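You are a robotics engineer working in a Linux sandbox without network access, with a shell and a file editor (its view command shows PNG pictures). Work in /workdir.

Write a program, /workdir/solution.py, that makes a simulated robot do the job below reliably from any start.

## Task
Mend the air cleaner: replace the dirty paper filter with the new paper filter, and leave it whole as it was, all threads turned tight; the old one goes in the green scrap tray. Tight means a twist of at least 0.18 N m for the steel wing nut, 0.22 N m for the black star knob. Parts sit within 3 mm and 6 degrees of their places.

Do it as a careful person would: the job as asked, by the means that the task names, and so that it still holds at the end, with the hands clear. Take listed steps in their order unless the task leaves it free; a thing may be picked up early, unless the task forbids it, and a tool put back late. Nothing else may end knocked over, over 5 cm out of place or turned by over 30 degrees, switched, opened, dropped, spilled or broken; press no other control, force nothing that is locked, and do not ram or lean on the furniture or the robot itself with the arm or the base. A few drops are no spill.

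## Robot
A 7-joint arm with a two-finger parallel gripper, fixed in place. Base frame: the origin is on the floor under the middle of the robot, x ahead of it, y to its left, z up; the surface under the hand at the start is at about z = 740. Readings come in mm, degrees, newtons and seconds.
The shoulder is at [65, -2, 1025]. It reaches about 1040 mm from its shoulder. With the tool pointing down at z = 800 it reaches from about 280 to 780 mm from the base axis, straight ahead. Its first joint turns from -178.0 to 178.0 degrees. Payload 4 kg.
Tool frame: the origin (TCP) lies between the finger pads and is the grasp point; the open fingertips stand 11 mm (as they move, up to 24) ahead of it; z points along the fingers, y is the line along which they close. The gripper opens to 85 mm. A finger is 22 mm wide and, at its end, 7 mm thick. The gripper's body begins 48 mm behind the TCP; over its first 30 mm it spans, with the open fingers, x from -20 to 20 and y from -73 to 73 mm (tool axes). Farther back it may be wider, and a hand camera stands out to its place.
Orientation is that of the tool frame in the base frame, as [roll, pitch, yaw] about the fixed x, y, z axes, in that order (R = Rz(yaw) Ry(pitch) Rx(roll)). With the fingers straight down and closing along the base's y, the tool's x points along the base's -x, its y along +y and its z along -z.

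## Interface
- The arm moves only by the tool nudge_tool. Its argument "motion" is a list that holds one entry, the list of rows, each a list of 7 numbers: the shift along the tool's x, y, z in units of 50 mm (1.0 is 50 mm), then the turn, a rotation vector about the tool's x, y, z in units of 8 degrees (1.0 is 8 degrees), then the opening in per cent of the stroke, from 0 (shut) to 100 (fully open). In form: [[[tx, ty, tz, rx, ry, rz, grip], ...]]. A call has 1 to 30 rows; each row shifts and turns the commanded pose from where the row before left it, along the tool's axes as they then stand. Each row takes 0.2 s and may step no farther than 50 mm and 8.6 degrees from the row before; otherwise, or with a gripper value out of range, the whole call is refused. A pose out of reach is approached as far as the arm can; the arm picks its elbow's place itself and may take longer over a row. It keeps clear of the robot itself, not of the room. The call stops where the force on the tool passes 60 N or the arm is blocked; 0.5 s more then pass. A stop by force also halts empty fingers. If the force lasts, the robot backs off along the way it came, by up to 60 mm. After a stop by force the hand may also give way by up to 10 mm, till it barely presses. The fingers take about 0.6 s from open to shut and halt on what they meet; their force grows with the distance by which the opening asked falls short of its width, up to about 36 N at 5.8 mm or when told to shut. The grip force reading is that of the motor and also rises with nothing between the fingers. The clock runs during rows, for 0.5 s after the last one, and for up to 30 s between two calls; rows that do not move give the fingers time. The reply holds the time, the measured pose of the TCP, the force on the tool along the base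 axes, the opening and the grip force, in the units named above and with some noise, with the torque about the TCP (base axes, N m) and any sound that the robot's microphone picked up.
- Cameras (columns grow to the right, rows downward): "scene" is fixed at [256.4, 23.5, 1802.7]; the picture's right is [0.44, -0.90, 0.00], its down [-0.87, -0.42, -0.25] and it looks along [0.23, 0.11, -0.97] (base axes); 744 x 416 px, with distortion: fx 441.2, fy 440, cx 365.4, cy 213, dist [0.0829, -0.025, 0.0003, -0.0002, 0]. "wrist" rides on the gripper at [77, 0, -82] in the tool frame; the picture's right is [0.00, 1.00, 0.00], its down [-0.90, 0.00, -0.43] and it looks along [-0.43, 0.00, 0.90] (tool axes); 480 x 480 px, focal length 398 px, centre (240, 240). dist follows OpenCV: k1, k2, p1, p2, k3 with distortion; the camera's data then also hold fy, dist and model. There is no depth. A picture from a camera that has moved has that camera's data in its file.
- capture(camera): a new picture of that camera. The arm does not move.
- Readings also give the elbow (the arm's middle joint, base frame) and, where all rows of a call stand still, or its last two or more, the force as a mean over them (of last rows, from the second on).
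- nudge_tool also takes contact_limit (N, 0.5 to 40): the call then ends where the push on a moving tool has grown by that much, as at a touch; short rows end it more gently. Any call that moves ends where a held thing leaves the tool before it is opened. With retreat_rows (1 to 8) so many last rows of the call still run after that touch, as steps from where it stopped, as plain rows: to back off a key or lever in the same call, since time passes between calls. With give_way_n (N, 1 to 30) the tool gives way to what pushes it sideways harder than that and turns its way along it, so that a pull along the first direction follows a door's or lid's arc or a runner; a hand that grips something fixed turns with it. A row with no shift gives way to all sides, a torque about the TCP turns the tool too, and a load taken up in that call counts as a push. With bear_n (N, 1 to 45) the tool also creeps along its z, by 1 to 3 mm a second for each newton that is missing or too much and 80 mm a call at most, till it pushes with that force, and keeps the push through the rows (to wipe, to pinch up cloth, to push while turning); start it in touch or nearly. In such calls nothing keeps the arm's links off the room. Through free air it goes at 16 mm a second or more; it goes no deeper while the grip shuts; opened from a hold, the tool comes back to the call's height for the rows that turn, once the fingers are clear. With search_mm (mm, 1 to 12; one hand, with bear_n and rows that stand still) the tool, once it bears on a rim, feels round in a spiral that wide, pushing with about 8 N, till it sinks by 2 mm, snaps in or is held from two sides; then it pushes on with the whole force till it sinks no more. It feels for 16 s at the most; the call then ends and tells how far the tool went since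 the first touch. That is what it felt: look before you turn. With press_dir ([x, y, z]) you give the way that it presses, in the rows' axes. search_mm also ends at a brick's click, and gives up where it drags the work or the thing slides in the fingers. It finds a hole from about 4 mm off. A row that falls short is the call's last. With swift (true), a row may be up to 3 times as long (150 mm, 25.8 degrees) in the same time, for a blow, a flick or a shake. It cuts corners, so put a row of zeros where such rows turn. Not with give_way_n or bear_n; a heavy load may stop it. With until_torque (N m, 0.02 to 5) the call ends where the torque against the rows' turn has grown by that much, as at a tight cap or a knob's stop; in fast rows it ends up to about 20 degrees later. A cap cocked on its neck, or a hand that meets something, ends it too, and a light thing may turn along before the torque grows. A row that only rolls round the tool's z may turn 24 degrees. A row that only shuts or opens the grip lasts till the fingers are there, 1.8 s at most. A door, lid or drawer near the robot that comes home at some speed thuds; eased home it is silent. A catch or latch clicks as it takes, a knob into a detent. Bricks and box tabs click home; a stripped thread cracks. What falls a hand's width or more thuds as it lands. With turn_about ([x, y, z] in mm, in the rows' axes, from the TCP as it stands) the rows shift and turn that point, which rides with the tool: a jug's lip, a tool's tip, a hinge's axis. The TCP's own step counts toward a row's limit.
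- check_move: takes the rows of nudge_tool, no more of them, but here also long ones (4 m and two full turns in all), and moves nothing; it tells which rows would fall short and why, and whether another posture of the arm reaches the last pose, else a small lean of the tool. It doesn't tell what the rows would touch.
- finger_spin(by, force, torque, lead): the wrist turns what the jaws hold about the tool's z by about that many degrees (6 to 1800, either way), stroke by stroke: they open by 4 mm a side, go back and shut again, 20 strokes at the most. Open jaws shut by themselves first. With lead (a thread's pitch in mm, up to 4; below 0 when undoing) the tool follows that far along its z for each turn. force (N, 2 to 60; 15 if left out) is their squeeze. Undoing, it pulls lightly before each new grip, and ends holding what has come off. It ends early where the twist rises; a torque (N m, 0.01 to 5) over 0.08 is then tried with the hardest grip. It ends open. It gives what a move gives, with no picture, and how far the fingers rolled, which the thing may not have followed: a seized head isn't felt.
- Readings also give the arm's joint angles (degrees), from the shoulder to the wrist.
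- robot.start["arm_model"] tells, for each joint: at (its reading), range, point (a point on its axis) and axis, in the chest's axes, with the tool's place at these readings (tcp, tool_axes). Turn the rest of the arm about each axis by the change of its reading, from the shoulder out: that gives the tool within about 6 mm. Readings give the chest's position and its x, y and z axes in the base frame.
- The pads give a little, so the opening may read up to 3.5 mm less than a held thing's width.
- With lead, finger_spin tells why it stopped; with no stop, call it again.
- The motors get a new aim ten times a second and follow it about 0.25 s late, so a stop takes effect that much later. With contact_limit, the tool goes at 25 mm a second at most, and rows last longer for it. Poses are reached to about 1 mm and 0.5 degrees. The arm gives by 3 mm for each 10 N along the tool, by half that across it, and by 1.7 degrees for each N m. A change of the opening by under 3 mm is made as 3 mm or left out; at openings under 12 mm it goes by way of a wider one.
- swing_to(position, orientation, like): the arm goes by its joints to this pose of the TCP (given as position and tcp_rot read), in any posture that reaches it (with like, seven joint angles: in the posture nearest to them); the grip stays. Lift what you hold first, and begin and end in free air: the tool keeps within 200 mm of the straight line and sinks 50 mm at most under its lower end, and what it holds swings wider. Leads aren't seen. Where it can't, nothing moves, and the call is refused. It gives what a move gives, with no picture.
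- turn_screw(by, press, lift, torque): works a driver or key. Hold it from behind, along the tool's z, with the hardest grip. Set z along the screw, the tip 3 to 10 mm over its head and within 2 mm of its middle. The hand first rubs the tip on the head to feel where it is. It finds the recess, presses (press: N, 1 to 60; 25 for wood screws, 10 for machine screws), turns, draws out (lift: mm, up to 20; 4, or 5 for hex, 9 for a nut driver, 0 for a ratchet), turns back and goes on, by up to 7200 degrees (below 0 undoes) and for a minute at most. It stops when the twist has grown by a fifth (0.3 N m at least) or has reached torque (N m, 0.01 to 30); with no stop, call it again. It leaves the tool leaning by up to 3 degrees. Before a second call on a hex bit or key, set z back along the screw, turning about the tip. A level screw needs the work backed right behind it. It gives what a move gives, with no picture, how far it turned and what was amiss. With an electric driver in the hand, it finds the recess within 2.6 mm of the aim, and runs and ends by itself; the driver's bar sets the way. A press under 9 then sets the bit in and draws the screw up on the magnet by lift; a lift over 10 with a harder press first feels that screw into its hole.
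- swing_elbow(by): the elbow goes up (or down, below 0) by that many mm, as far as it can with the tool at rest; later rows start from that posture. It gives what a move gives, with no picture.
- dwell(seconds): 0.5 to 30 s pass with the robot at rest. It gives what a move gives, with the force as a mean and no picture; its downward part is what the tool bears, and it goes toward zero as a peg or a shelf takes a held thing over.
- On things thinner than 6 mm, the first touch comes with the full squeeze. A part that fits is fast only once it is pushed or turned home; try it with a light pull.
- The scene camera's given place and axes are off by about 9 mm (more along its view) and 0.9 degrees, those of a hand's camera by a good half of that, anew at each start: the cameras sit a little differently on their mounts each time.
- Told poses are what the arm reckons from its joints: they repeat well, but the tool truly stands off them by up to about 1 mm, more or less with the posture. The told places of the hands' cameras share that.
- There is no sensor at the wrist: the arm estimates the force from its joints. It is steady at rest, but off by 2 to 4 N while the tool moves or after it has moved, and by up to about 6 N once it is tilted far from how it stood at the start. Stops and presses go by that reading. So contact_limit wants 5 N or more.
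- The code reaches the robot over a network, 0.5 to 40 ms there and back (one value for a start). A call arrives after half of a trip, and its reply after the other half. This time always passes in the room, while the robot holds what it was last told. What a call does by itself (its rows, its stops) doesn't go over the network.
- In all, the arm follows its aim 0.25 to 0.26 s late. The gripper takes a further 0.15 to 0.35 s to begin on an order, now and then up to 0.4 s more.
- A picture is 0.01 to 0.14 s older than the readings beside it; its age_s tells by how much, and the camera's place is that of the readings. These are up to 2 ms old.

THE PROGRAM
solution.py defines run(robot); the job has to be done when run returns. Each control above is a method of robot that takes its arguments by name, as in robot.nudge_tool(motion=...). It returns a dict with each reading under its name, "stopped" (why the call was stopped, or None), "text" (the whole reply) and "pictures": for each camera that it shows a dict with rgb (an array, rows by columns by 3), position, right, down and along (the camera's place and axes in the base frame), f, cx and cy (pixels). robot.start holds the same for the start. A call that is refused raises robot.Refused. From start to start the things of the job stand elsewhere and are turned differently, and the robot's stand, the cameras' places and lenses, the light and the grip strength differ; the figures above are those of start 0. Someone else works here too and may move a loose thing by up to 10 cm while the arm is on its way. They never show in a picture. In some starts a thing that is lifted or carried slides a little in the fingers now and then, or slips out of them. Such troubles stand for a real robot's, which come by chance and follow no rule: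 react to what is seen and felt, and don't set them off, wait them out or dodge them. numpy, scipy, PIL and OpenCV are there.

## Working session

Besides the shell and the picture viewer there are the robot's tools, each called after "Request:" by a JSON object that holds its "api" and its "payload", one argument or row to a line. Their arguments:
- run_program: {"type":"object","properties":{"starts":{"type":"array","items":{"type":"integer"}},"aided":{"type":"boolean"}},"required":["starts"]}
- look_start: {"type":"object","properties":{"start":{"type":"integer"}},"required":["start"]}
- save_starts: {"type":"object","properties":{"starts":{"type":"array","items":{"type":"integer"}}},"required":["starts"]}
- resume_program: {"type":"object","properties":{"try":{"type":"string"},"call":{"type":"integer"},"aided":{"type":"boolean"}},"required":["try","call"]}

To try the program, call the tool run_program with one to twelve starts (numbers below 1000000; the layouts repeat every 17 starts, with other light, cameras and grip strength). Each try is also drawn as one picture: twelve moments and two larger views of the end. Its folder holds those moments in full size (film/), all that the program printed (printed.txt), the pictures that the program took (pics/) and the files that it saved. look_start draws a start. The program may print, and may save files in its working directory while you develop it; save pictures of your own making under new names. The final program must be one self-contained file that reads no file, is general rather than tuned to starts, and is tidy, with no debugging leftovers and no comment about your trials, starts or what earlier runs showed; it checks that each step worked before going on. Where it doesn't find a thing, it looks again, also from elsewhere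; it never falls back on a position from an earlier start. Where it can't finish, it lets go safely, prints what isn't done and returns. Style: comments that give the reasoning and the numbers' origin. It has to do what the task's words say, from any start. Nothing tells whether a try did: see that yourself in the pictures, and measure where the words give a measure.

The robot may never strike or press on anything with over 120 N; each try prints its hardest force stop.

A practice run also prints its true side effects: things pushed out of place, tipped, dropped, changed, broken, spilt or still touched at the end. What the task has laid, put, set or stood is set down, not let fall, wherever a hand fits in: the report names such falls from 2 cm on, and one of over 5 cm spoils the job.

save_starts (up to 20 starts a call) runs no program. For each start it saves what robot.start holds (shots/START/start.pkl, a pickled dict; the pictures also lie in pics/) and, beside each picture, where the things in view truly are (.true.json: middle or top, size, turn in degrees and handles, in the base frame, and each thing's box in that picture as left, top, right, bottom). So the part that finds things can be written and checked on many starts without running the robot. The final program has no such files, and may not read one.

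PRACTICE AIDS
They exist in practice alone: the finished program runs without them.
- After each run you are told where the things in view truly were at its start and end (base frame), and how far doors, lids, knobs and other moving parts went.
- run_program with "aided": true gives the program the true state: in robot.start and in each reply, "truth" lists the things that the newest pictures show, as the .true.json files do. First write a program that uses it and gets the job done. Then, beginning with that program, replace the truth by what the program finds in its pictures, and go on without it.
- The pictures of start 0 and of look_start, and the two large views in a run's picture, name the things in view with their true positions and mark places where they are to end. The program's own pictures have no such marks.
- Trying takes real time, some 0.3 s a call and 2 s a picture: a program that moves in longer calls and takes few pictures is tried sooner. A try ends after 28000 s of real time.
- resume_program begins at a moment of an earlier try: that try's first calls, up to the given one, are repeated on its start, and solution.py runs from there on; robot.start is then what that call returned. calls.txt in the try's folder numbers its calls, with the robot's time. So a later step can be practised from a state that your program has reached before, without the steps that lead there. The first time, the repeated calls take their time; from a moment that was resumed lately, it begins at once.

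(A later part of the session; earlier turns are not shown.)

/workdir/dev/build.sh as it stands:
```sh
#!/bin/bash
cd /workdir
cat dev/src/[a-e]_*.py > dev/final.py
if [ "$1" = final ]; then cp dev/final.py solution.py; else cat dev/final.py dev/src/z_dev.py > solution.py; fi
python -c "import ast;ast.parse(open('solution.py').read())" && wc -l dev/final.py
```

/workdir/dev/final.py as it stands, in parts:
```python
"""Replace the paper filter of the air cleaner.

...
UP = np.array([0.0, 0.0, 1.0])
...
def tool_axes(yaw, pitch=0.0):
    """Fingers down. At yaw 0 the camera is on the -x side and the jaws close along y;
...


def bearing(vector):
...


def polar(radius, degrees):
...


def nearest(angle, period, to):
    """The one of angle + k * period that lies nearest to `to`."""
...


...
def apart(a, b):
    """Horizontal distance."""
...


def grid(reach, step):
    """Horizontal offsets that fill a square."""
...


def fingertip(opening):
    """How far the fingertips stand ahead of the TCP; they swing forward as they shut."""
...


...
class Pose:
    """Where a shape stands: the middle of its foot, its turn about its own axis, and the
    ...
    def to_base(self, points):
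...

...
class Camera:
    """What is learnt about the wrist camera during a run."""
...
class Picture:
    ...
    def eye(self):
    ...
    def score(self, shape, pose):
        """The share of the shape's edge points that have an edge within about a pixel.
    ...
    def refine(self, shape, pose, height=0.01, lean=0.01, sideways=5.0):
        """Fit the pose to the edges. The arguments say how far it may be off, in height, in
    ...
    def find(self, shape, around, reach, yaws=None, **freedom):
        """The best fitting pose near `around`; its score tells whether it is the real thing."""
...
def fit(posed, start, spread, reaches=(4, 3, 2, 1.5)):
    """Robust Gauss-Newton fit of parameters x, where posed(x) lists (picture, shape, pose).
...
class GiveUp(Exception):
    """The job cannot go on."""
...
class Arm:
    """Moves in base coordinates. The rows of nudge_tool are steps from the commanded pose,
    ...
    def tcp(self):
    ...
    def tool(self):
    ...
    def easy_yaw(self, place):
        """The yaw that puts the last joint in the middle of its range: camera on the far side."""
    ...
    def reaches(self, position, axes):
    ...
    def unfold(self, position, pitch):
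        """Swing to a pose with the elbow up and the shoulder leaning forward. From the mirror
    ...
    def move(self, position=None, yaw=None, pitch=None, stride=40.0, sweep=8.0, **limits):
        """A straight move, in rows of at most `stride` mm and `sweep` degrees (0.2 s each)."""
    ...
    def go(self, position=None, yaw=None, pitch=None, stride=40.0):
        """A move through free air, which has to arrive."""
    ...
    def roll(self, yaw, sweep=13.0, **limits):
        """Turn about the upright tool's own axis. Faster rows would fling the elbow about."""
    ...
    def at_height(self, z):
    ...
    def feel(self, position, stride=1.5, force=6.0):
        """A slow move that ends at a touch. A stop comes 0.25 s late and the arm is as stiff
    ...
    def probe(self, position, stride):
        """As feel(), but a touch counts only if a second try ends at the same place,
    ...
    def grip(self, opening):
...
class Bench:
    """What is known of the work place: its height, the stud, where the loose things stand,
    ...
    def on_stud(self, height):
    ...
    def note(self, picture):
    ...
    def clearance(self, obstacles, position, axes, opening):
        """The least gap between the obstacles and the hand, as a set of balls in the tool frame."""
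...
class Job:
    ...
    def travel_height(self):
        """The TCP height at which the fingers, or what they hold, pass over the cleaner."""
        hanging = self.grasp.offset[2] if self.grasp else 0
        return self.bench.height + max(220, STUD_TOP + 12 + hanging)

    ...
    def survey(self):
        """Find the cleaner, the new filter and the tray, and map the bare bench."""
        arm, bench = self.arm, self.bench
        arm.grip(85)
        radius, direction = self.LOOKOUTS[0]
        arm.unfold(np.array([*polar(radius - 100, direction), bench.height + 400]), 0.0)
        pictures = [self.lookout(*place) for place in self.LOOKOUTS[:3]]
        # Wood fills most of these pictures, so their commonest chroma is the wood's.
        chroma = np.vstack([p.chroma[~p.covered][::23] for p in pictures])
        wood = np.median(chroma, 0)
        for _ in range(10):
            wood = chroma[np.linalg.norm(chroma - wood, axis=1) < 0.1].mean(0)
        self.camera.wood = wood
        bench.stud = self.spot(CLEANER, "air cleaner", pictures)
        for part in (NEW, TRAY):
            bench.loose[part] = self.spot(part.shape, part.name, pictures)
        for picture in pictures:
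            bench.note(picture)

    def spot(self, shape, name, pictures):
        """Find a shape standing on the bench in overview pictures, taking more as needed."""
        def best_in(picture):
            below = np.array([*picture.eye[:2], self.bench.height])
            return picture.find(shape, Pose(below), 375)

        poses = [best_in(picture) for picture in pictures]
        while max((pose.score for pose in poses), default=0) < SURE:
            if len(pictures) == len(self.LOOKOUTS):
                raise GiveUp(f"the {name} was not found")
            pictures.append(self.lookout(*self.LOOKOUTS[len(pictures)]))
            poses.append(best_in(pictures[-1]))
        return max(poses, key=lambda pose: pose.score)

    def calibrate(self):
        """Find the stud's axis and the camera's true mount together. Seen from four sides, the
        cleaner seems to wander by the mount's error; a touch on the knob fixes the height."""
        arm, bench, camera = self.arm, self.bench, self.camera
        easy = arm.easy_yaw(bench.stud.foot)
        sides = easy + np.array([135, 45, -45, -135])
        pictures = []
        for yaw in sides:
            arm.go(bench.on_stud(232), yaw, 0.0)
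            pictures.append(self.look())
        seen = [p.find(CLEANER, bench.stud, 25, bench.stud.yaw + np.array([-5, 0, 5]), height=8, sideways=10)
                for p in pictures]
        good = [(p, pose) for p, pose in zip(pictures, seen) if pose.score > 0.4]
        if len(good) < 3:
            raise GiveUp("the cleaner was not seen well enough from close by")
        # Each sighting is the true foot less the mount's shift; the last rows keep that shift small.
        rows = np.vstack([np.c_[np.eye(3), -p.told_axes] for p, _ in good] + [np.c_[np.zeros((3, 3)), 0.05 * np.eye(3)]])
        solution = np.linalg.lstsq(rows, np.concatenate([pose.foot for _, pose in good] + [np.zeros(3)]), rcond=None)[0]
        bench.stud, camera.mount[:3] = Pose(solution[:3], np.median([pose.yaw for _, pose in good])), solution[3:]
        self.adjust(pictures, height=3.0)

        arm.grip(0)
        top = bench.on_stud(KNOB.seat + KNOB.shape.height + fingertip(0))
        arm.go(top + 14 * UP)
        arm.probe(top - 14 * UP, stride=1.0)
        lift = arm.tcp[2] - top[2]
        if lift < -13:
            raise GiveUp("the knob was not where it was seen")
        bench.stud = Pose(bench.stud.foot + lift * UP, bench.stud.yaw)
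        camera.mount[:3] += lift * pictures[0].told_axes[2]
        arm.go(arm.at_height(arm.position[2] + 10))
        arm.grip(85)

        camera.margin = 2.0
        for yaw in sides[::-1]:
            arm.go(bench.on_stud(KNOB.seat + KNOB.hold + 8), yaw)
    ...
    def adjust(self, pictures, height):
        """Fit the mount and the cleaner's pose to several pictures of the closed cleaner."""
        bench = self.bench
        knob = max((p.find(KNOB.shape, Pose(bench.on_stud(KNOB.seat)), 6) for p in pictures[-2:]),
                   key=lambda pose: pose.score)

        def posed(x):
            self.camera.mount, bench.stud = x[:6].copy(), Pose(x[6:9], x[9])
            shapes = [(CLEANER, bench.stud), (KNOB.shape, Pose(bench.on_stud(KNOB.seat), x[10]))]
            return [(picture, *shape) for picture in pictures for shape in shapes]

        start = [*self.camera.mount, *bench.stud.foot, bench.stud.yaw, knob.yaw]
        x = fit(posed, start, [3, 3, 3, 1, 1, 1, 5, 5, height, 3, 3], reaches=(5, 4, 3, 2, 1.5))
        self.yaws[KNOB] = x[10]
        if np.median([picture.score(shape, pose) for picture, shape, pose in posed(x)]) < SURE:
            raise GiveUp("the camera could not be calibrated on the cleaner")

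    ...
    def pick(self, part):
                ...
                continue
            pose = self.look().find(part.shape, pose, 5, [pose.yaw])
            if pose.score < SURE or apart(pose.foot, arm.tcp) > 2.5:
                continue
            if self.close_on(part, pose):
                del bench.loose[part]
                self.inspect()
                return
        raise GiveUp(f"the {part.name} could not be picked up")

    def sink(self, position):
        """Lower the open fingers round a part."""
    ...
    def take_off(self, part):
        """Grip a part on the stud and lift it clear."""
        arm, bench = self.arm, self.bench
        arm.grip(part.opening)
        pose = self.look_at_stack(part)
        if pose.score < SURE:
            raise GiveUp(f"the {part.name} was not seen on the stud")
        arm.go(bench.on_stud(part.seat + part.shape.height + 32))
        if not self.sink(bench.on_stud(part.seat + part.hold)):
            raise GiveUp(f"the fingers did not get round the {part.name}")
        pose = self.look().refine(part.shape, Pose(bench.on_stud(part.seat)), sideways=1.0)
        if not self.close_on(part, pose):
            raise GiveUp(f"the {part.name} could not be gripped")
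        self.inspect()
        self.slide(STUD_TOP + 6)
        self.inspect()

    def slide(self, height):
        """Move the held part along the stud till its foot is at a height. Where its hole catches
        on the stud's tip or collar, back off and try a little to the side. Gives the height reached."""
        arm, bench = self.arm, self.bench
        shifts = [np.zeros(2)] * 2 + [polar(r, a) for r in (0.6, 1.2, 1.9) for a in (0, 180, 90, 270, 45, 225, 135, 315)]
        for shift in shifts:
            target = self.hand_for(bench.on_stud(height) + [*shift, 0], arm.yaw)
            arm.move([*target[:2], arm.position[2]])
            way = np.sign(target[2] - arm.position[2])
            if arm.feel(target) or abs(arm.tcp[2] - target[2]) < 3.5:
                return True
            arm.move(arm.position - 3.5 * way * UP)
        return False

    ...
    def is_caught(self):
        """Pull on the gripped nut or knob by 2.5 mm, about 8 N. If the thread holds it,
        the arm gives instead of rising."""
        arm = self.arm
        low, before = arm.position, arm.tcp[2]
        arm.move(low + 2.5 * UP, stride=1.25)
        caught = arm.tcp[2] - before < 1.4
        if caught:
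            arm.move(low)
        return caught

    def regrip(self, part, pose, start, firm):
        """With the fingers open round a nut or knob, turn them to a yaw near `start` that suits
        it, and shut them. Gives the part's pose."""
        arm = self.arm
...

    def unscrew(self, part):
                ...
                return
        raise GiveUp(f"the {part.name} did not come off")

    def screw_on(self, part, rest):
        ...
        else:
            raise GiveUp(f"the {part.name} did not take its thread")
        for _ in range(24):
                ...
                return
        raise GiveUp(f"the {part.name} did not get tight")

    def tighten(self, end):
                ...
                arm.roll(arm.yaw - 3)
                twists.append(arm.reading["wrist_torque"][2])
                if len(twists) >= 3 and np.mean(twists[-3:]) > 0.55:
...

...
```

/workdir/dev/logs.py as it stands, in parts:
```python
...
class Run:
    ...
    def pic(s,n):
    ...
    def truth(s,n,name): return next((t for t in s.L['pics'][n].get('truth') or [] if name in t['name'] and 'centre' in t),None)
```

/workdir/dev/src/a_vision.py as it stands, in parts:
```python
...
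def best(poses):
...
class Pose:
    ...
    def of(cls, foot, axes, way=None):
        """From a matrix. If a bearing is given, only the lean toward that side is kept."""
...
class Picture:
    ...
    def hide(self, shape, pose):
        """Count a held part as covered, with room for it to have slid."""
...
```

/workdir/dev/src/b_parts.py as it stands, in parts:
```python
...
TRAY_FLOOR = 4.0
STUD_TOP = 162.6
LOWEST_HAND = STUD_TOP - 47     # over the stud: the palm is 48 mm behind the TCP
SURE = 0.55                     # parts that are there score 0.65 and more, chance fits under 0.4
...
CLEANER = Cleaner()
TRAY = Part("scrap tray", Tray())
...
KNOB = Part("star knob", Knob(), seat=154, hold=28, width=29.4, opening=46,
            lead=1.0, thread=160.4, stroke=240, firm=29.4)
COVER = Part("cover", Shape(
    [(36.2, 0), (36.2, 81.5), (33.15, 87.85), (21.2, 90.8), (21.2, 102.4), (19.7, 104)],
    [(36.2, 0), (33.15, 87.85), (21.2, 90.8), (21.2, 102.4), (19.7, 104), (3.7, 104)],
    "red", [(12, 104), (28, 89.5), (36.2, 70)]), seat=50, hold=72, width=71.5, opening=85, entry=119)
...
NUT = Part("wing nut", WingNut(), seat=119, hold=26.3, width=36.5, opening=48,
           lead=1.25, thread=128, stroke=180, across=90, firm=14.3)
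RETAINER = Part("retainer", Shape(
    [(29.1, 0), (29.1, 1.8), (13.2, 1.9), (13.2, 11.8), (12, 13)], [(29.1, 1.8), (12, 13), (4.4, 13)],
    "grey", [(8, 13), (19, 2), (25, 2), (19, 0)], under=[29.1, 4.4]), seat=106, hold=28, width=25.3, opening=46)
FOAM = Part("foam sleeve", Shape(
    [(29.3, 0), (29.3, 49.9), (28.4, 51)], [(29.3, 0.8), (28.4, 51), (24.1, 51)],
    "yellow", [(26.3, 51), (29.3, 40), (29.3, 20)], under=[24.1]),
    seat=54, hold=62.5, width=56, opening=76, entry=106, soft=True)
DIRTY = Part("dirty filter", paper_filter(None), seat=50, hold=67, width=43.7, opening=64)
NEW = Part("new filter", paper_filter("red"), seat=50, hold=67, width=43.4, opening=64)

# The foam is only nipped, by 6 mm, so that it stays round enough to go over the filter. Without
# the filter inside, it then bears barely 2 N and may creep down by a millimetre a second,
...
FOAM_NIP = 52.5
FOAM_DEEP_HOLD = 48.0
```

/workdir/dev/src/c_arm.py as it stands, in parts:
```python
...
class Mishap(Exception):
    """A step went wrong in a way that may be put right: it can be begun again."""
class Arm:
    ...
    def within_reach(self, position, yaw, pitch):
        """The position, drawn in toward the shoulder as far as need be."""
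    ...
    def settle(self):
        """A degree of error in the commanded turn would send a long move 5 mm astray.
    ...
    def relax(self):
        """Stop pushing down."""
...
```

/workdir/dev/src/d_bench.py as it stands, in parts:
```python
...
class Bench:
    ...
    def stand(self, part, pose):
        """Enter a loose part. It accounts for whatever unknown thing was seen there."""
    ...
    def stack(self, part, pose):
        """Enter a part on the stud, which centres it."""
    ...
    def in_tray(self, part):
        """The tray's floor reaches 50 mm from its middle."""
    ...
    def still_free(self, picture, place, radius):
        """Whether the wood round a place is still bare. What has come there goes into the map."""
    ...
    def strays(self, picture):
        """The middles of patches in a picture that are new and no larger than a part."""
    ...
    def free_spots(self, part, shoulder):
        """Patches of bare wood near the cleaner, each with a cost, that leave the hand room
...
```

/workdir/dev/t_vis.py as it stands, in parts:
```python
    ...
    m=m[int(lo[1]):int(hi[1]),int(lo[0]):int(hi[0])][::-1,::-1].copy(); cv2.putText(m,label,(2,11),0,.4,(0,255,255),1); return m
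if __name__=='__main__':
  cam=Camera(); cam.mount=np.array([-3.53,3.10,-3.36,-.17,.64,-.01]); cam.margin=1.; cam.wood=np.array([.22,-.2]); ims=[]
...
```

```bash
cd /workdir; cat > dev/src/e_job.py <<'EOF'


# ---------------------------------------------------------------- the job

@dataclass
class Grasp:
    """How a part sits in the hand."""
    part: Part
    offset: np.ndarray      # its foot in the tool frame
    level: float            # the hand's pitch at which it is upright
    turn: float             # its yaw against the hand's

    def pose(self, position, yaw, pitch):
        axes = tool_axes(yaw, pitch)
        return Pose(position + axes @ self.offset, yaw + self.turn, (self.level - pitch) * axes[:, 1])

    def hand_for(self, place, yaw, pitch):
        """The TCP position at which the part rests on a place."""
        return place - self.part.shape.support(self.pose(np.zeros(3), yaw, pitch))


class Job:
    # Radius and bearing of the TCP for the overview pictures. The first three cover the space
    # ahead of the robot, the others are for things not found there.
    LOOKOUTS = [polar(*place) for place in ((585, 12), (585, -20), (585, 44), (420, 35), (420, -10),
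                                            (700, 25), (700, -5), (560, 72), (560, -50))]
    DOWNWARD = -25.0            # the pitch at which the camera looks straight down
    PITCHES = (-65, 35)         # beyond these the wrist or the camera gets to the bench first
    NOMINAL_BENCH = 740.0       # from the robot's description; measured by touch later
    # Sideways steps with which a hole is felt for; 0.6 mm is about the play on the stud.
    SPIRAL = [np.zeros(2)] * 2 + [polar(radius, angle) for radius in (0.6, 1.2, 1.9)
                                  for angle in (0, 180, 90, 270, 45, 225, 135, 315)]

    def __init__(self, robot):
        self.robot = robot
        self.arm = Arm(robot)
        self.camera, self.bench = Camera(), Bench(self.NOMINAL_BENCH)
        self.grasp = None
        self.label = 0.0        # the way the cover's label faced at the start
        self.steps = [("find the cleaner, the new filter and the tray", self.prepare, None)]
        self.steps += [(f"take off the {part.name}", self.remove, part) for part in STACK[::-1]]
        self.steps += [("scrap the dirty filter", self.scrap, DIRTY)]
        self.steps += [(f"fit the {part.name}", self.install, part) for part in (NEW, *STACK)]
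        self.steps += [("see that the dirty filter is still in the tray", self.scrap, DIRTY)]

    # ---- getting about

    def travel_height(self, pitch=0.0):
        """The TCP height at which the fingers, or what they hold, pass over the cleaner."""
        hanging = [self.grasp.hand_for(np.zeros(3), 0.0, p)[2] for p in (pitch, self.arm.pitch) if self.grasp]
        return self.bench.height + STUD_TOP + 20 + max([38, *hanging])

    def travel(self, place, yaw, pitch=0.0, height=0.0):
        """Go up, and then across to a place, at least at the travel height."""
        arm, safe = self.arm, self.travel_height(pitch)
        if arm.position[2] < safe - 1:
            arm.go(arm.within_reach(arm.at_height(safe), arm.yaw, arm.pitch), stride=25)
        arm.settle()
        position = np.array([*place[:2], max(safe, self.bench.height + height)])
        arm.go(arm.within_reach(position, yaw, pitch), yaw, pitch, stride=25 if self.grasp else 40)

    def choose_hand(self, part, opening, options):
        """Of options (position, yaw, pitch, cost), the one that leaves the hand most room for its cost."""
        arm, bench, choices = self.arm, self.bench, []
        obstacles = bench.obstacles(part)
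        for position, yaw, pitch, cost in options:
            easy, axes = arm.easy_yaw(position), tool_axes(yaw, pitch)
            yaw = nearest(yaw, 360, easy)
            above = np.array([*position[:2], bench.height + STUD_TOP + 10 + part.hold])
            if abs(yaw - easy) < 140 and arm.reaches(above, axes) and arm.reaches(position, axes):
                gap = bench.clearance(obstacles, position, axes, opening)
                choices.append((cost + 0.03 * abs(yaw - easy) - min(gap, 20), position, yaw, pitch))
        if not choices:
            raise GiveUp(f"the hand has no place in reach for the {part.name}")
        return min(choices, key=lambda choice: choice[0])[1:]

    # ---- looking

    def look(self, hide_held=True):
        picture = Picture({**self.arm.reading, **self.robot.capture(camera="wrist")}, self.camera)
        if self.grasp and hide_held:
            picture.hide(self.grasp.part.shape, self.held_pose())
        return picture

    def lookout(self, place):
        """A picture straight down from high above."""
        self.travel(place, self.arm.easy_yaw(place), self.DOWNWARD, height=400)
        return self.look()

    def look_round(self, position):
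        """Pictures from four sides, with the hand upright at a position."""
        easy, pictures = self.arm.easy_yaw(position), []
        for side in (135, 45, -45, -135):
            self.arm.go(position, easy + side, 0.0)
            pictures.append(self.look())
        return pictures

    def prepare(self, _):
        self.camera, self.bench = Camera(), Bench(self.NOMINAL_BENCH)
        self.survey()
        self.calibrate()

    def survey(self):
        """Find the cleaner, the new filter and the tray, and map the bare bench."""
        arm, bench = self.arm, self.bench
        arm.grip(85)
        arm.unfold(np.array([*0.8 * self.LOOKOUTS[0], bench.height + 400]))
        pictures = [self.lookout(place) for place in self.LOOKOUTS[:3]]
        # Wood fills most of these pictures, so their commonest chroma is the wood's.
        chroma = np.vstack([p.chroma[~p.covered][::23] for p in pictures])
        wood = np.median(chroma, 0)
        for _ in range(10):
            wood = chroma[np.linalg.norm(chroma - wood, axis=1) < 0.1].mean(0)
        self.camera.wood = wood
        bench.stud = self.spot(CLEANER, "air cleaner", pictures)
        for part in (NEW, TRAY):
            bench.loose[part] = self.spot(part.shape, part.name, pictures)
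        for picture in pictures:
            bench.note(picture)

    def spot(self, shape, name, pictures):
        """Find a shape standing on the bench in overview pictures, taking more as needed."""
        def best_in(picture):
            return picture.find(shape, Pose(np.array([*picture.eye[:2], self.bench.height])), 375)

        pose = best(map(best_in, pictures))
        while pose.score < SURE:
            if len(pictures) == len(self.LOOKOUTS):
                raise Mishap(f"the {name} was not found")
            pictures.append(self.lookout(self.LOOKOUTS[len(pictures)]))
            pose = best_in(pictures[-1])
        return pose

    def calibrate(self):
        """Find the stud's axis and the camera's true mount together. Seen from four sides, the
        cleaner seems to wander by the mount's error; a touch on the knob fixes the height."""
        arm, bench, camera = self.arm, self.bench, self.camera
        pictures = self.look_round(bench.on_stud(232))
        seen = [p.find(CLEANER, bench.stud, 25, bench.stud.yaw + np.array([-5, 0, 5]), height=8, sideways=10)
                for p in pictures]
        good = [(p, pose) for p, pose in zip(pictures, seen) if pose.score > 0.4]
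        if len(good) < 3:
            raise Mishap("the cleaner was not seen well enough from close by")
        # Each sighting is the true foot less the mount's shift; the last rows keep that shift small.
        rows = [np.c_[np.eye(3), -p.told_axes] for p, _ in good] + [np.c_[np.zeros((3, 3)), 0.05 * np.eye(3)]]
        feet = [pose.foot for _, pose in good] + [np.zeros(3)]
        solution = np.linalg.lstsq(np.vstack(rows), np.concatenate(feet), rcond=None)[0]
        bench.stud, camera.mount[:3] = Pose(solution[:3], np.median([pose.yaw for _, pose in good])), solution[3:]
        self.adjust(pictures, height=3.0)

        arm.grip(0)
        top = bench.on_stud(KNOB.seat + KNOB.shape.height + fingertip(0))
        arm.go(top + 14 * UP)
        if arm.probe(top - 14 * UP, stride=1.0):
            raise Mishap("the knob was not where it was seen")
        lift = arm.tcp[2] - top[2]
        bench.stud = Pose(bench.stud.foot + lift * UP, bench.stud.yaw)
        camera.mount[:3] += lift * pictures[0].told_axes[2]
        arm.go(arm.position + 10 * UP)
        arm.grip(85)

        camera.margin = 2.0
        close = self.look_round(bench.on_stud(KNOB.seat + KNOB.hold + 8))
        knob_yaw = self.adjust(pictures + close, height=0.01)
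        camera.margin, bench.height = 1.0, bench.stud.foot[2]
        for pose in bench.loose.values():
            pose.foot[2] = bench.height
        self.label = label_bearing(close, bench.on_stud(COVER.seat))
        for part in (DIRTY, *STACK):
            bench.stack(part, Pose(bench.on_stud(part.seat), {KNOB: knob_yaw, COVER: self.label}.get(part, 0.0)))

    def adjust(self, pictures, height):
        """Fit the mount and the cleaner's pose to pictures of the closed cleaner. Gives the knob's yaw."""
        bench = self.bench
        knob = best(p.find(KNOB.shape, Pose(bench.on_stud(KNOB.seat)), 6) for p in pictures[-2:])

        def posed(x):
            self.camera.mount, bench.stud = x[:6].copy(), Pose(x[6:9], x[9])
            shapes = [(CLEANER, bench.stud), (KNOB.shape, Pose(bench.on_stud(KNOB.seat), x[10]))]
            return [(picture, *shape) for picture in pictures for shape in shapes]

        start = [*self.camera.mount, *bench.stud.foot, bench.stud.yaw, knob.yaw]
        x = fit(posed, start, [3, 3, 3, 1, 1, 1, 5, 5, height, 3, 3], reaches=(5, 4, 3, 2, 1.5))
        if np.median([picture.score(shape, pose) for picture, shape, pose in posed(x)]) < SURE:
            raise Mishap("the camera could not be calibrated on the cleaner")
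        return x[10]

    def locate(self, part):
        """Bring a loose part's pose up to date. It may have been pushed by 10 cm, and if it is
        not in view, it is looked for from higher up and from either side."""
        known, picture = self.bench.loose[part], self.look()
        pose = picture.find(part.shape, known, 8)
        if pose.score < SURE + 0.1:
            pose = best([pose, picture.find(part.shape, known, 125)])
        for shift in ((-60, 0), (-60, 110), (-60, -110)):
            if pose.score < SURE:
                pose = self.lookout(known.foot[:2] + shift).find(part.shape, known, 125)
        if pose.score < SURE:
            raise Mishap(f"the {part.name} was not found where it stood")
        self.bench.stand(part, pose)
        return pose

    def sight(self, part):
        """Hover over the stud and fit a part there. Gives the height of its foot."""
        arm, bench = self.arm, self.bench
        known = bench.stacked[part]
        place = bench.on_stud(max(known.foot[2] - bench.height + part.hold + 35, STUD_TOP + 30))
        if apart(arm.position, place) > 15:
            self.travel(place, arm.easy_yaw(place))
        arm.go(arm.at_height(place[2]), stride=25)
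        arm.go(place, pitch=0.0)
        for turn in (0, 70, -70):
            if turn:
                arm.roll(arm.easy_yaw(place) + turn)
            pose = self.look().find(part.shape, known, 2, sideways=0.5, height=1.0)
            if pose.score > SURE and apart(pose.foot, place) < 3:
                bench.stack(part, pose)
                return pose.foot[2] - bench.height
        raise Mishap(f"the {part.name} was not seen on the stud")

    # ---- holding things

    def held_pose(self):
        return self.grasp.pose(self.arm.tcp, self.arm.yaw, self.arm.pitch)

    def close_on(self, part, pose, width=None):
        """Shut the fingers on a part. False if they miss it or a width that is given."""
        arm = self.arm
        arm.grip(FOAM_NIP if part.soft else 0)
        if not part.soft and (arm.width < 5 or width and abs(arm.width - width) > 3):
            arm.grip(part.opening)
            return False
        # The jaws centre the part along their closing line.
        self.grasp = Grasp(part, arm.tool.T @ (pose.foot - arm.tcp) * [1, 0, 1],
                           arm.pitch + np.dot(pose.tilt, arm.tool[:, 1]), pose.yaw - arm.yaw)
        arm.held = None if part.soft else arm.width
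        return True

    def let_go(self, opening=0.0):
        """Gives the pose in which the part was left."""
        pose = self.held_pose()
        self.arm.grip(max(opening, self.grasp.part.opening))
        self.grasp = None
        return pose

    def grip_point(self, part, pose, axes):
        """The TCP position from which the pads, 15 mm ahead of it, take a part at the usual place
        along its axis; drawn back as far as the palm and the fingertips need."""
        position = pose.to_base(((FOAM_DEEP_HOLD if part.soft else part.hold) - 15) * UP) - 15 * axes[:, 2]
        cloud = pose.to_base(part.shape.cloud)
        tips = position[2] + fingertip(part.width) * axes[2, 2] - 11 * abs(axes[2, 0])
        return position - axes[:, 2] * max(0, ((position - cloud) @ axes[:, 2]).max() - 44,
                                           (tips - cloud[:, 2].min() - 2) / axes[2, 2])

    def pick(self, part):
        """Take a part that stands loose. It is looked at from far, from near and between the
        fingers, and the approach begins again whenever it has moved."""
        arm, bench = self.arm, self.bench
        period = part.shape.period
        arm.grip(part.opening)
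        for _ in range(6):
            pose = bench.loose[part]
            position, yaw, pitch = self.choose_hand(part, part.opening, [
                (self.grip_point(part, pose, tool_axes(yaw, pitch)), yaw, pitch, 0.4 * abs(pitch))
                for yaw in pose.yaw + part.across + np.arange(0, 360, period or 15) for pitch in range(0, -33, -8)])
            self.travel(position, yaw, pitch)
            for room in (45, 32):
                before, pose = pose, self.locate(part)
                if apart(before.foot, pose.foot) > 10 or apart(arm.position, pose.foot) > 25:
                    break
                yaw = nearest(pose.yaw + part.across, period, yaw) if period else yaw
                position = self.grip_point(part, pose, tool_axes(yaw, pitch))
                arm.go([*position[:2], arm.position[2]], yaw)
                arm.sink(arm.at_height(pose.foot[2] + part.shape.height + room))
            else:
                if arm.probe(position, stride=3.0):
                    pose = self.look().find(part.shape, pose, 5, [pose.yaw])
                    there = pose.score > SURE and apart(self.grip_point(part, pose, arm.axes), arm.tcp) < 2.5
                    if there and self.close_on(part, pose, part.width):
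                        del bench.loose[part]
                        return
        raise Mishap(f"the {part.name} could not be picked up")

    def set_down(self, place, yaw, pitch):
        """Lower the held part till it is felt to stand, let go, and see where it stands."""
        arm, part = self.arm, self.grasp.part
        position = self.grasp.hand_for(place, yaw, pitch)
        self.travel(position, yaw, pitch)
        arm.sink(position + 20 * UP)
        # The foam gives before a touch is felt, so it goes by its height alone.
        arm.probe(position - (0.5 if part.soft else 4.0) * UP, stride=1.0)
        arm.relax()
        pose = self.let_go(85 if abs(pitch) > 1 else 0)
        self.bench.loose[part] = Pose(np.array([*part.shape.support(pose)[:2], place[2]]), pose.yaw)
        arm.go(arm.at_height(place[2] + part.shape.height + 45), stride=15)
        self.locate(part)

    def park(self):
        """Stand the held part on a free patch of the bench."""
        arm, bench, grasp = self.arm, self.bench, self.grasp
        part, pitch = grasp.part, float(np.clip(grasp.level, *self.PITCHES))
        for _ in range(5):
            position, yaw, _ = self.choose_hand(part, part.opening, [
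                (grasp.hand_for(spot, yaw, pitch), yaw, pitch, 0.1 * cost)
                for spot, cost in bench.free_spots(part, arm.shoulder)
                for yaw in arm.easy_yaw(spot) + np.arange(-120, 121, 30)])
            spot = position - grasp.hand_for(np.zeros(3), yaw, pitch)
            # Something may have been put there. From 50 mm short of it, the camera sees past the held part.
            self.travel(spot[:2] + polar(50, yaw), yaw, pitch)
            if bench.still_free(self.look(), spot, part.shape.radius + 30):
                return self.set_down(spot, yaw, pitch)
        raise GiveUp(f"there is no free place for the {part.name}")

    def see_held(self):
        """Where the held part's top shows in the tool frame. It may have slid down by some millimetres."""
        arm, shape = self.arm, self.grasp.part.shape
        picture, known = self.look(hide_held=False), self.held_pose()
        fits = [picture.refine(shape, Pose(known.foot - slid * UP, known.yaw, known.tilt),
                               height=2.0, lean=4.0, sideways=2.0) for slid in range(0, 13, 3)]
        seen = fits[0] if fits[0].score > best(fits).score - 0.05 else best(fits)
        if seen.score < 0.35 or seen.lean > 5:
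            raise Mishap("it sits askew in the fingers")
        return arm.tool.T @ (seen.to_base(shape.height * UP) - arm.tcp)

    # ---- work at the stud

    def grip_on_stud(self, part, yaw=None):
        arm, bench = self.arm, self.bench
        arm.grip(part.opening)
        height = self.sight(part)
        height = part.seat if abs(height - part.seat) < 2.5 else height
        pose = Pose(bench.on_stud(height), bench.stacked[part].yaw)
        if part.lead:
            yaw = nearest(pose.yaw, part.shape.period, arm.easy_yaw(pose.foot) - 45)
        arm.go(pose.foot + (part.shape.height + 32) * UP, yaw)
        arm.sink(pose.foot + part.hold * UP, stride=3.0)
        if part.lead:
            return self.regrip(part, pose, yaw, firm=True)
        seen = self.look().refine(part.shape, pose, sideways=1.0)
        if not self.close_on(part, seen if seen.score > SURE else pose, part.width):
            raise Mishap(f"the {part.name} could not be gripped")

    def slide(self, height):
        """Move the held part along the stud till its foot is at a height. Where its hole catches
        on the stud's tip or collar, back off and try a little to the side."""
        arm, bench = self.arm, self.bench
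        for shift in self.SPIRAL:
            target = self.grasp.hand_for(bench.on_stud(height) + [*shift, 0], arm.yaw, arm.pitch)
            target[2] = max(target[2], bench.height + LOWEST_HAND)
            arm.move([*target[:2], arm.position[2]])
            if arm.feel(target) or abs(target[2] - arm.tcp[2]) < 3.5:
                return
            arm.move(arm.position + 3.5 * np.sign(arm.tcp[2] - target[2]) * UP)
        raise Mishap(f"the {self.grasp.part.name} is stuck on the stud")

    def take_off(self, part):
        """End with the part in the hand, clear of the stack."""
        if part in self.bench.loose:
            return self.pick(part)
        self.grip_on_stud(part)
        if part.lead:
            self.unscrew(part)
        del self.bench.stacked[part]
        self.slide(part.entry + 6)

    def bring(self, part):
        """Fetch a part and hold it just above where it enters the stack."""
        arm, bench = self.arm, self.bench
        self.pick(part)
        if abs(self.grasp.level) > 1 and (part.lead or part is COVER):
            self.park()     # these have to be turned, which takes an upright hand
            self.pick(part)
        grasp, easy = self.grasp, arm.easy_yaw(bench.stud.foot)
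        yaw = easy + 155 if part.lead else easy
        if part is COVER:
            yaw = easy + np.clip(nearest(self.label - grasp.turn - easy, 360, 0), -150, 150)
        gripped = None if part.soft else self.see_held()
        self.travel(grasp.hand_for(bench.stud.foot, yaw, grasp.level), yaw, grasp.level)
        if not part.soft:
            # The camera tells the distance along its view less well: 0.6 mm in x for each in z.
            shift = self.see_held() - gripped
            if abs(shift[0] + 0.6 * shift[2]) > 1.0:
                grasp.offset = grasp.offset + shift * [1, 0, 1]
        arm.sink(grasp.hand_for(bench.on_stud(part.entry + 12), yaw, grasp.level))

    def square_cover(self):
        """Turn the seated cover till its label faces the way it did. The reading is good to a degree."""
        arm, bench = self.arm, self.bench
        for _ in range(4):
            label = label_bearing(self.look_round(bench.on_stud(KNOB.seat + KNOB.hold + 8)), bench.on_stud(COVER.seat))
            error = nearest(label - self.label, 360, 0)
            if abs(error) < 2.1:
                return
            self.grip_on_stud(COVER, arm.easy_yaw(bench.stud.foot) + error / 2)
            arm.roll(arm.yaw - error, sweep=4)
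            self.let_go()
            self.sight(COVER)
        raise Mishap("the cover does not stay turned as it was")

    # ---- threads

    def regrip(self, part, pose, start, firm):
        """With the fingers open round a nut or knob, turn them to a yaw near `start` that suits
        it, and shut them."""
        arm, bench = self.arm, self.bench
        across = 0 if firm else part.across
        for _ in range(3):
            bench.stack(part, pose)
            arm.roll(nearest(pose.yaw + across, part.shape.period, start))
            seen = self.look().find(part.shape, bench.stacked[part], 1, pose.yaw + np.arange(-30, 31, 6),
                                    sideways=0.15, height=1.0)
            if seen.score > SURE - 0.1:
                bench.stack(part, seen)
            pose = bench.stacked[part]
            yaw, position = nearest(pose.yaw + across, part.shape.period, arm.yaw), pose.foot + part.hold * UP
            if abs(yaw - arm.yaw) > 3 or np.linalg.norm(position - arm.position) > 0.6:
                arm.move(position, yaw)
            if self.close_on(part, pose, part.firm if firm else part.width):
                return
        raise Mishap(f"the {part.name} could not be gripped")

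    def is_caught(self):
        """Pull on the gripped nut or knob by 2.5 mm, about 8 N. If the thread holds it,
        the arm gives instead of rising."""
        arm = self.arm
        low, before = arm.position, arm.tcp[2]
        arm.move(low + 2.5 * UP, stride=1.25)
        caught = arm.tcp[2] - before < 1.4
        arm.move(low)
        return caught

    def unscrew(self, part):
        """From the firm grip: break it loose, then undo it stroke by stroke in the carrying grip."""
        arm, easy = self.arm, self.arm.easy_yaw(self.bench.stud.foot)
        arm.roll(arm.yaw + 90, sweep=5)
        for _ in range(24):
            self.regrip(part, self.let_go(), easy - part.stroke / 2, firm=False)
            arm.roll(min(arm.yaw + part.stroke, easy + 160))
            arm.move(arm.position + part.lead * part.stroke / 360 * UP)
            if not self.is_caught():
                return
        raise Mishap(f"the {part.name} did not come off")

    def screw_on(self, part):
        """With the part held on its thread: turn it under a light push till it takes, then till it is tight."""
        arm, easy = self.arm, self.arm.easy_yaw(self.bench.stud.foot)
        start = easy + 155 - part.shape.period / 2
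        for _ in range(4):
            arm.move(arm.at_height(arm.tcp[2] - 1.2))
            arm.roll(easy - 155, sweep=8, until_torque=0.5)
            arm.move(arm.at_height(arm.tcp[2]))
            if self.is_caught():
                break
            self.regrip(part, self.let_go(), start, firm=False)
        else:
            raise Mishap(f"the {part.name} did not take its thread")
        pose = self.let_go()
        for _ in range(24):
            self.regrip(part, pose, start, firm=True)
            felt_tight, wound = self.tighten(easy - 140), arm.true_yaw
            pose = self.let_go()
            # The arm gives by 1.7 degrees per N m, so springing back by 0.55 proves over 0.3 N m.
            if felt_tight and wound - arm.true_yaw > 0.55:
                return self.bench.stack(part, pose)
        raise Mishap(f"the {part.name} did not get tight")

    def tighten(self, end):
        """One stroke to the yaw `end`; True if it got tight on the way. The torque reading is
        noisy (0.12 N m), so a stop is followed up in small steps, and about twice the
        required twist is asked for. Past the seat, the twist grows by 0.02 N m a degree."""
        arm = self.arm
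        for _ in range(10):
            if arm.yaw < end + 3 or arm.roll(end, sweep=6, until_torque=0.3):
                break
            twists = []
            while arm.yaw > end - 18 and len(twists) < 20 and (len(twists) < 5 or np.mean(twists[-3:]) > 0.12):
                arm.roll(arm.yaw - 3)
                twists.append(arm.reading["wrist_torque"][2])
                if len(twists) > 1 and np.mean(twists[-2:]) > 0.42:
                    return True
        return False

    # ---- the steps

    def remove(self, part):
        if part in self.bench.stacked or apart(self.bench.loose[part].foot, self.bench.stud.foot) < 110:
            self.take_off(part)
            self.park()

    def scrap(self, part):
        arm, bench = self.arm, self.bench
        for _ in range(3):
            if part in bench.loose:
                self.travel(bench.loose[TRAY].foot, arm.easy_yaw(bench.loose[TRAY].foot))
                self.locate(TRAY)
                self.locate(part)
                if bench.in_tray(part):
                    return
            self.take_off(part)
            self.lookout(bench.loose[TRAY].foot[:2] * 0.85)
            place = self.locate(TRAY).foot + TRAY_FLOOR * UP
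            self.set_down(place, arm.easy_yaw(place), self.grasp.level)
        raise Mishap(f"the {part.name} is not in the tray")

    def install(self, part):
        arm, bench = self.arm, self.bench
        if part in bench.loose:
            self.bring(part)
        else:
            self.grip_on_stud(part)
        height = self.held_pose().foot[2] - bench.height
        self.slide(min(height, part.thread or part.seat) - 1.5)
        if part.lead:
            self.screw_on(part)
        else:
            arm.relax()
            bench.stack(part, Pose(bench.on_stud(part.seat), self.let_go().yaw))
        if abs(self.sight(part) - part.seat) > 2.5:
            raise Mishap(f"the {part.name} is not on its seat")
        if part is COVER:
            self.square_cover()

    # ---- putting mishaps right

    def unload(self):
        """Empty the hand and raise it. What it may still hold, in whatever way, is carried
        to a free patch if it comes along, and lowered by feel before it is let go."""
        arm, bench = self.arm, self.bench
        arm.held = None
        if self.grasp and arm.width > 5:
            part = self.grasp.part
            spots = bench.free_spots(part, arm.shoulder)
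            high = arm.at_height(bench.height + STUD_TOP + 30 + part.shape.height)
            if spots and arm.probe(arm.within_reach(high, arm.yaw, arm.pitch), stride=2.0):
                arm.probe(arm.within_reach(spots[0][0] + (high[2] - bench.height) * UP, arm.yaw, arm.pitch), stride=5.0)
            arm.probe(arm.at_height(bench.height + max(part.hold / 2, 26)), stride=2.0)
            arm.relax()
        arm.grip(85 if self.grasp else arm.opening)
        self.grasp = None
        high = arm.at_height(max(arm.position[2], bench.height + 255))
        arm.probe(arm.within_reach(high, arm.yaw, arm.pitch), stride=4.0)
        arm.grip(85)

    def suspects(self, trail):
        """Places where a lost part may be, likeliest first; `trail` is where the hand has been."""
        bench = self.bench

        def nearest_first(places):
            return sorted(places, key=lambda place: min(apart(place, been) for been in trail))

        if apart(trail[0], bench.stud.foot) < 50:
            yield bench.stud.foot
        yield from nearest_first(stray for place in trail for stray in bench.strays(self.lookout(0.9 * place)))[:4]
        # A part beside the cleaner or in the tray makes no patch of its own on the wood.
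        hidden = [bench.stud.foot + [*polar(68, angle), 0] for angle in range(0, 360, 60)]
        hidden += [bench.loose[TRAY].to_base(np.array([*polar(32, angle), 0])) for angle in range(45, 360, 90)]
        yield from nearest_first([bench.stud.foot, *hidden, *(np.array([*been[:2], bench.height]) for been in trail)])
        for place in self.LOOKOUTS[:5]:
            yield from nearest_first(bench.strays(self.lookout(place)))[:3]

    def hunt(self, part, trail):
        """Search for a part in any attitude, looking at each suspect place from four sides."""
        arm, bench, shape = self.arm, self.bench, part.shape
        searched = []
        for place in self.suspects(trail):
            if any(apart(place, done) < 20 for done in searched):
                continue
            searched.append(place)
            if apart(place, bench.stud.foot) < 1:   # hung on the stud, it cannot lean far
                reach, heights, most = 15, np.arange(part.seat - 6, STUD_TOP + 5, 3), 35
            else:                                   # on the bench, or on the plate or in the tray
                reach, heights, most = 36, (0, 5), 90 if part.soft else 180
            self.travel(place, arm.easy_yaw(place), height=200 + 0.6 * shape.height)
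            offsets = np.vstack([grid(reach, 3) + height * UP for height in heights])
            pose = triangulate(self.look_round(arm.position), shape, place, offsets, most)
            others = [known for other, known in bench.loose.items() if other is not TRAY]
            if pose.score > SURE and all(apart(shape.support(pose), known.foot) > 15 for known in others):
                return pose
        raise GiveUp(f"the {part.name} is lost")

    def right(self, part, pose):
        """Take a part that leans or lies, with the jaws square to its lean, and stand it up
        as far as the hand's pitch allows. One that is upside down takes two such turns."""
        arm, bench, shape = self.arm, self.bench, part.shape
        opening = part.opening if pose.lean < 40 else 85
        options = []
        for yaw in bearing(pose.axes[:, 2]) + np.arange(0, 360, 180 if 8 < pose.lean < 172 else 30):
            lean = np.dot(Pose.of(pose.foot, pose.axes, yaw).tilt, tool_axes(yaw)[:, 1])
            for pitch in range(self.PITCHES[0], self.PITCHES[1] + 1, 5):
                left = abs(pitch + lean - np.clip(pitch + lean, *self.PITCHES))
                options.append((self.grip_point(part, pose, tool_axes(yaw, pitch)), yaw, pitch,
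                                0.8 * left + 0.25 * abs(pitch + lean) + 0.1 * abs(pitch)))
        position, yaw, pitch = self.choose_hand(part, opening, options)
        arm.grip(opening)
        self.travel(position, yaw, pitch, height=200 + 0.6 * shape.height)
        arm.sink(position + 35 * UP)
        arm.probe(position, stride=2.0)
        if not self.close_on(part, Pose.of(pose.foot, pose.axes, yaw)):
            raise Mishap(f"the {part.name} could not be gripped where it lies")
        grasp, support = self.grasp, shape.support(pose)
        if apart(support, bench.stud.foot) < 0.6 * shape.radius:
            # Hung on the stud, it has to be straightened and centred before it can be drawn off.
            height = pose.foot[2] - bench.height + shape.radius * np.sin(np.radians(pose.lean))
            arm.probe(grasp.hand_for(bench.on_stud(height), yaw, grasp.level), stride=1.0, pitch=grasp.level)
            self.slide(max(height, part.entry) + 6)
        self.park()

    def recover(self, part):
        """Find a part again, and end with it upright on the stud or the bench."""
        bench, trail = self.bench, [self.arm.tcp]
        self.unload()
        if part is None:
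            return
        trail.append(self.arm.tcp)
        for known in (bench.loose, bench.stacked):
            if part in known:
                trail.append(known.pop(part).foot)
        pose = self.hunt(part, [place for i, place in enumerate(trail) if all(apart(place, p) > 40 for p in trail[:i])])
        height = pose.foot[2] - bench.height
        if pose.lean < 5 and apart(pose.foot, bench.stud.foot) < 3:
            bench.stack(part, pose)
        elif pose.lean < 8 and height < 10:
            bench.stand(part, Pose(pose.foot - (height if height < 2.5 else 0) * UP, pose.yaw))
        else:
            self.right(part, pose)

    def mend(self):
        """Work through the steps; each is begun again after a mishap, up to eight times."""
        while self.steps:
            name, step, part = self.steps[0]
            for attempt in range(8):
                try:
                    if attempt:
                        self.recover(part)
                    step(part)
                    break
                except Mishap as mishap:
                    print(f"To {name} went wrong: {mishap}.")
            else:
                raise GiveUp("it went wrong too often")
            del self.steps[0]
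        self.lookout(self.LOOKOUTS[0])


def run(robot):
    job = Job(robot)
    try:
        job.mend()
        print("The air cleaner is mended.")
    except (GiveUp, Mishap, robot.Refused) as reason:
        with suppress(Mishap):
            job.unload()
        print(f"Stopped: {reason}. Not done: {'; '.join(name for name, _, _ in job.steps) or 'raise the hand'}.")
EOF
python - <<'E'
import re
p='/workdir/dev/src/b_parts.py'; s=open(p).read()
s=s.replace('''hold=67, width=43.4, opening=64)
''','''hold=67, width=43.4, opening=64)
STACK = (FOAM, RETAINER, NUT, COVER, KNOB)      # what goes over the filter, in that order
''')
open(p,'w').write(s)
E
cat > dev/src/z_dev.py <<'EOF'


# ======== development logging (not part of the final program)
import pickle, traceback, functools, time as _time
LOG = dict(pics=[], fits=[], truth=[])
_depth = [0]
def _f(v, n=1): return np.round(np.asarray(v, float), n).tolist()
def _say(*a): print('  ' * _depth[0] + ' '.join(str(x) for x in a))
def _name(shape):
    for k, v in globals().items():
        if isinstance(v, Part) and v.shape is shape: return k
    return 'CLEANER'
_TRUTH = dict(KNOB='knob', COVER='cover', NUT='wing nut', RETAINER='retainer', FOAM='foam', DIRTY='dirty', NEW='new paper', TRAY='green scrap')
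def _truth(p, name):
    for t in getattr(p, 'truth', None) or []:
        if _TRUTH.get(name, '?') in t['name'] and 'centre' in t: return 'T %s z%s y%s t%s' % (t['centre'][:2], t['foot_top_z'][0], t['yaw'], t['tilt'])
    return ''
def _wrap(cls, name, before=None, after=None, indent=False):
    f = getattr(cls, name)
    @functools.wraps(f)
    def g(self, *a, **k):
        if before: before(self, *a, **k)
        _depth[0] += indent
        try: r = f(self, *a, **k)
        finally: _depth[0] -= indent
        if after: after(self, r, *a, **k)
        return r
    setattr(cls, name, g)
def _arg(a): return a.name if isinstance(a, Part) else _f(a) if isinstance(a, (np.ndarray, float)) and np.size(a) < 4 else '' if isinstance(a, (Pose, Picture, list, Shape, np.ndarray)) else a
for _n in [n for n, v in vars(Job).items() if callable(v) and n not in ('__init__', 'look', 'travel_height', 'travel', 'held_pose', 'mend', 'lookout', 'let_go', 'grip_point', 'choose_hand', 'close_on', 'suspects', 'see_held', 'look_round')]:
    _wrap(Job, _n, lambda s, *a, _n=_n, **k: _say('>', _n, *[_arg(x) for x in a], 't=%.0f' % s.arm.reading['clock']),
          lambda s, r, *a, _n=_n, **k: _say('<', _n, r if isinstance(r, (bool, np.bool_)) else _f(r, 2)) if isinstance(r, (bool, np.bool_, tuple, float)) else None, True)
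def _looked(job, p, **k):
    p.n = len(LOG['pics']); r = p.raw; p.truth = r.get('truth'); LOG['job'] = job
    LOG['pics'].append({**{k: v for k, v in r.items() if k not in ('pictures', 'text')}, 'cam': {k: v for k, v in r['pictures']['wrist'].items() if k != 'rgb'},
                        'mount': job.camera.mount.copy(), 'margin': job.camera.margin,
                        'grasp': job.grasp and (_name(job.grasp.part.shape), job.grasp.offset.copy(), job.grasp.turn, job.grasp.level),
                        'loose': {_name(q.shape): (v.foot.copy(), v.yaw) for q, v in job.bench.loose.items()}})
_wrap(Picture, '__init__', lambda s, r, c: setattr(s, 'raw', r))
_wrap(Job, 'look', after=_looked)
_in = [0]
def _fitted(kind):
    def after(p, r, shape, around, *a, **k):
        if kind == 'find': _in[0] -= 1
        if _in[0]: return
        nm = _name(shape); d = p.tool.T @ (r.foot - around.foot)
        _say('#%d' % p.n, kind, nm, _f(r.foot), 'yaw %.1f' % (r.yaw % 360), 'dtool', _f(d, 2), 'dyaw %.1f' % (r.yaw - around.yaw), 'S %.2f' % r.score, _truth(p, nm))
    return after
_wrap(Picture, 'find', lambda *a, **k: _in.__setitem__(0, _in[0] + 1), _fitted('find'))
_wrap(Picture, 'refine', after=_fitted('refine'))
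def _heldtruth(arm):
    job = LOG.get('job')
    if not job or not job.grasp: return ''
    nm = _name(job.grasp.part.shape)
    for t in arm.reading.get('truth') or []:
        if _TRUTH[nm] in t['name'] and 'centre' in t:
            return 'H%s t%s y%s' % (_f(arm.tool.T @ (np.array(t['centre']) - arm.tcp)), t['tilt'], t['yaw'])
    return ''
def _moved(arm, poses, **k):
    if arm.reading['clock'] > _CAP: raise SystemError('time cap')
    x = arm.reading; e = Rotation.from_matrix(arm.tool @ arm.axes.T).as_rotvec(degrees=True)
    snd = [l[:90] for l in x['text'].split('\n') if 'sound' in l.lower() or 'hear' in l.lower()]
    _say('. %s y%.1f p%.0f' % (x['position'], arm.yaw, arm.pitch), 'e', _f(arm.tcp - arm.position), '%.1f' % e[2], 'F', x['contact_force'], 'Tz', x['wrist_torque'][2], 'w', x['gripper_width'], x['gripper_force'], 'j7 %.0f' % x['joint angles'][6], _heldtruth(arm),
         'n%d' % len(poses), *[f'{a[:2]}={b}' for a, b in k.items()], ('STOP ' + x['stopped'][8:70]) if x['stopped'] else '', *snd)
_CAP = 3000
_follow = Arm.follow
def _logged_follow(arm, poses, **k):
    try: return _follow(arm, poses, **k)
    finally: _moved(arm, poses, **k)
Arm.follow = _logged_follow
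_held = Job.see_held
def _see_held(job):
    _in[0] += 1; r = None
    try:
        r = _held(job); return r
    finally: _in[0] = 0; _say('#%d held' % (len(LOG['pics']) - 1), r if r is None else _f(r, 2), _heldtruth(job.arm))
Job.see_held = _see_held
_tri = triangulate
def triangulate(pictures, shape, place, offsets, most):
    t = _time.time(); r = _tri(pictures, shape, place, offsets, most)
    _say('#%d triangulate' % pictures[0].n, _name(shape), 'at', _f(place), '->', _f(r.foot), 'mid', _f(r.to_base(shape.height / 2 * UP)), 'lean %.0f way %.0f S %.2f' % (r.lean, bearing(r.axes[:, 2]), r.score), '%.0fs' % (_time.time() - t), next(filter(None, (_truth(p, _name(shape)) for p in pictures)), ''))
    return r
_lab = label_bearing
def label_bearing(pictures, foot):
    r = _lab(pictures, foot); _say('label', r, _truth(pictures[0], 'COVER')); return r
_wrap(Bench, 'still_free', after=lambda s, r, p, *a: _say('#%d still_free' % p.n, r))
_wrap(Bench, 'strays', after=lambda s, r, p, *a: _say('#%d strays' % p.n, [_f(x[:2], 0) for x in r]))
_wrap(Arm, 'swing', after=lambda s, *a: _say('swung', s.reading['joint angles'], s.reading['clock'], _f(s.tcp - s.position), s.reading['stopped']))
_wrap(Job, 'adjust', after=lambda s, *a, **k: _say('mount', _f(s.camera.mount, 2), 'stud', _f(s.bench.stud.foot, 2), '%.1f' % s.bench.stud.yaw, 'wood', _f(s.camera.wood, 2)))
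_run = run
def run(robot):
    try: _run(robot)
    except Exception: print(traceback.format_exc()[-1500:])
    finally:
        job = LOG.pop('job', None)
        if job: LOG.update(wood=job.camera.wood, mount=job.camera.mount, map=(job.bench.wood, job.bench.other), stud=job.bench.stud and job.bench.stud.foot)
        pickle.dump(LOG, open('log.pkl', 'wb'))
        print(' ' * 2000)
        print('END', job and job.arm.reading['clock'])
EOF
dev/build.sh; python -m pyflakes dev/final.py 2>&1 | head; python -c "
import sys; sys.path.insert(0,'.')
import solution"
```

```text
1535 dev/final.py
python3.13: No module named pyflakes
```

```bash
cd /workdir/dev; cat > t_reg.py <<'EOF'
from logs import *
from multiprocessing import Pool
import collections
def one(s):
    R=Run(18,s); out=[]
    for n,kind,nm,ar,a,k,res,mount in R.L['fits']:
        if kind!='find' or n<11: continue
        p=R.pic(n); sh=F.CLEANER if nm=='CLEANER' else getattr(F,nm).shape
        q=p.find(sh,F.Pose(ar[0],ar[1],ar[2]),*a,**k)
        out.append((s,n,nm,res[3],q.score,np.linalg.norm(q.foot-res[0])))
    ps=[R.pic(n) for n in range(7,11)]
    lab=F.label_bearing(ps,R.stud+50*F.UP); t=R.truth(7,'cover')
    return out,(s,lab,t and t['yaw'])
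if __name__=='__main__':
    with Pool(6) as P: rs=P.map(one,range(12))
    print([r[1] for r in rs])
    by=collections.defaultdict(list)
    for o,_ in rs:
        for x in o: by[x[2]].append(x)
    for nm,v in by.items():
        good=[x for x in v if x[3]>0.55]
        print(nm,len(v),'old min %.2f new min %.2f mean %.2f %.2f maxd %.1f'%(min(x[3] for x in good),min(x[4] for x in good),np.mean([x[3] for x in good]),np.mean([x[4] for x in good]),max(x[5] for x in good)),[(x[0],x[1],round(x[3],2),round(x[4],2)) for x in good if x[4]<0.58][:8])
EOF
nproc; time python t_reg.py
```

```text
2
[(0, 176.5, -90.0), (1, 180.5, -90.0), (2, 180.5, -90.0), (3, 179.5, -90.0), (4, 178.5, -90.0), (5, 180.0, -90.0), (6, 178.5, -90.0), (7, 180.0, -90.0), (8, 180.0, -90.0), (9, 180.5, -90.0), (10, 178.5, -90.0), (11, 179.0, -90.0)]
KNOB 193 old min 0.68 new min 0.68 mean 0.96 0.96 maxd 0.0 []
COVER 40 old min 0.64 new min 0.65 mean 0.93 0.93 maxd 0.0 []
NUT 251 old min 0.55 new min 0.55 mean 0.77 0.77 maxd 0.0 [(1, 102, 0.55, 0.55), (1, 106, 0.57, 0.57), (5, 106, 0.56, 0.56), (5, 110, 0.58, 0.58)]
RETAINER 44 old min 0.78 new min 0.78 mean 0.93 0.93 maxd 0.0 []
FOAM 278 old min 0.56 new min 0.56 mean 0.76 0.76 maxd 0.0 [(2, 82, 0.57, 0.57), (2, 82, 0.57, 0.57), (3, 92, 0.58, 0.58), (6, 102, 0.56, 0.56), (6, 114, 0.58, 0.58), (10, 90, 0.57, 0.57)]
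TRAY 12 old min 0.73 new min 0.73 mean 0.97 0.97 maxd 0.0 []
DIRTY 24 old min 0.83 new min 0.83 mean 0.90 0.90 maxd 0.0 []
NEW 50 old min 0.71 new min 0.71 mean 0.88 0.88 maxd 0.0 []
real	1m8.307s
user	1m50.240s
sys	0m4.373s
```

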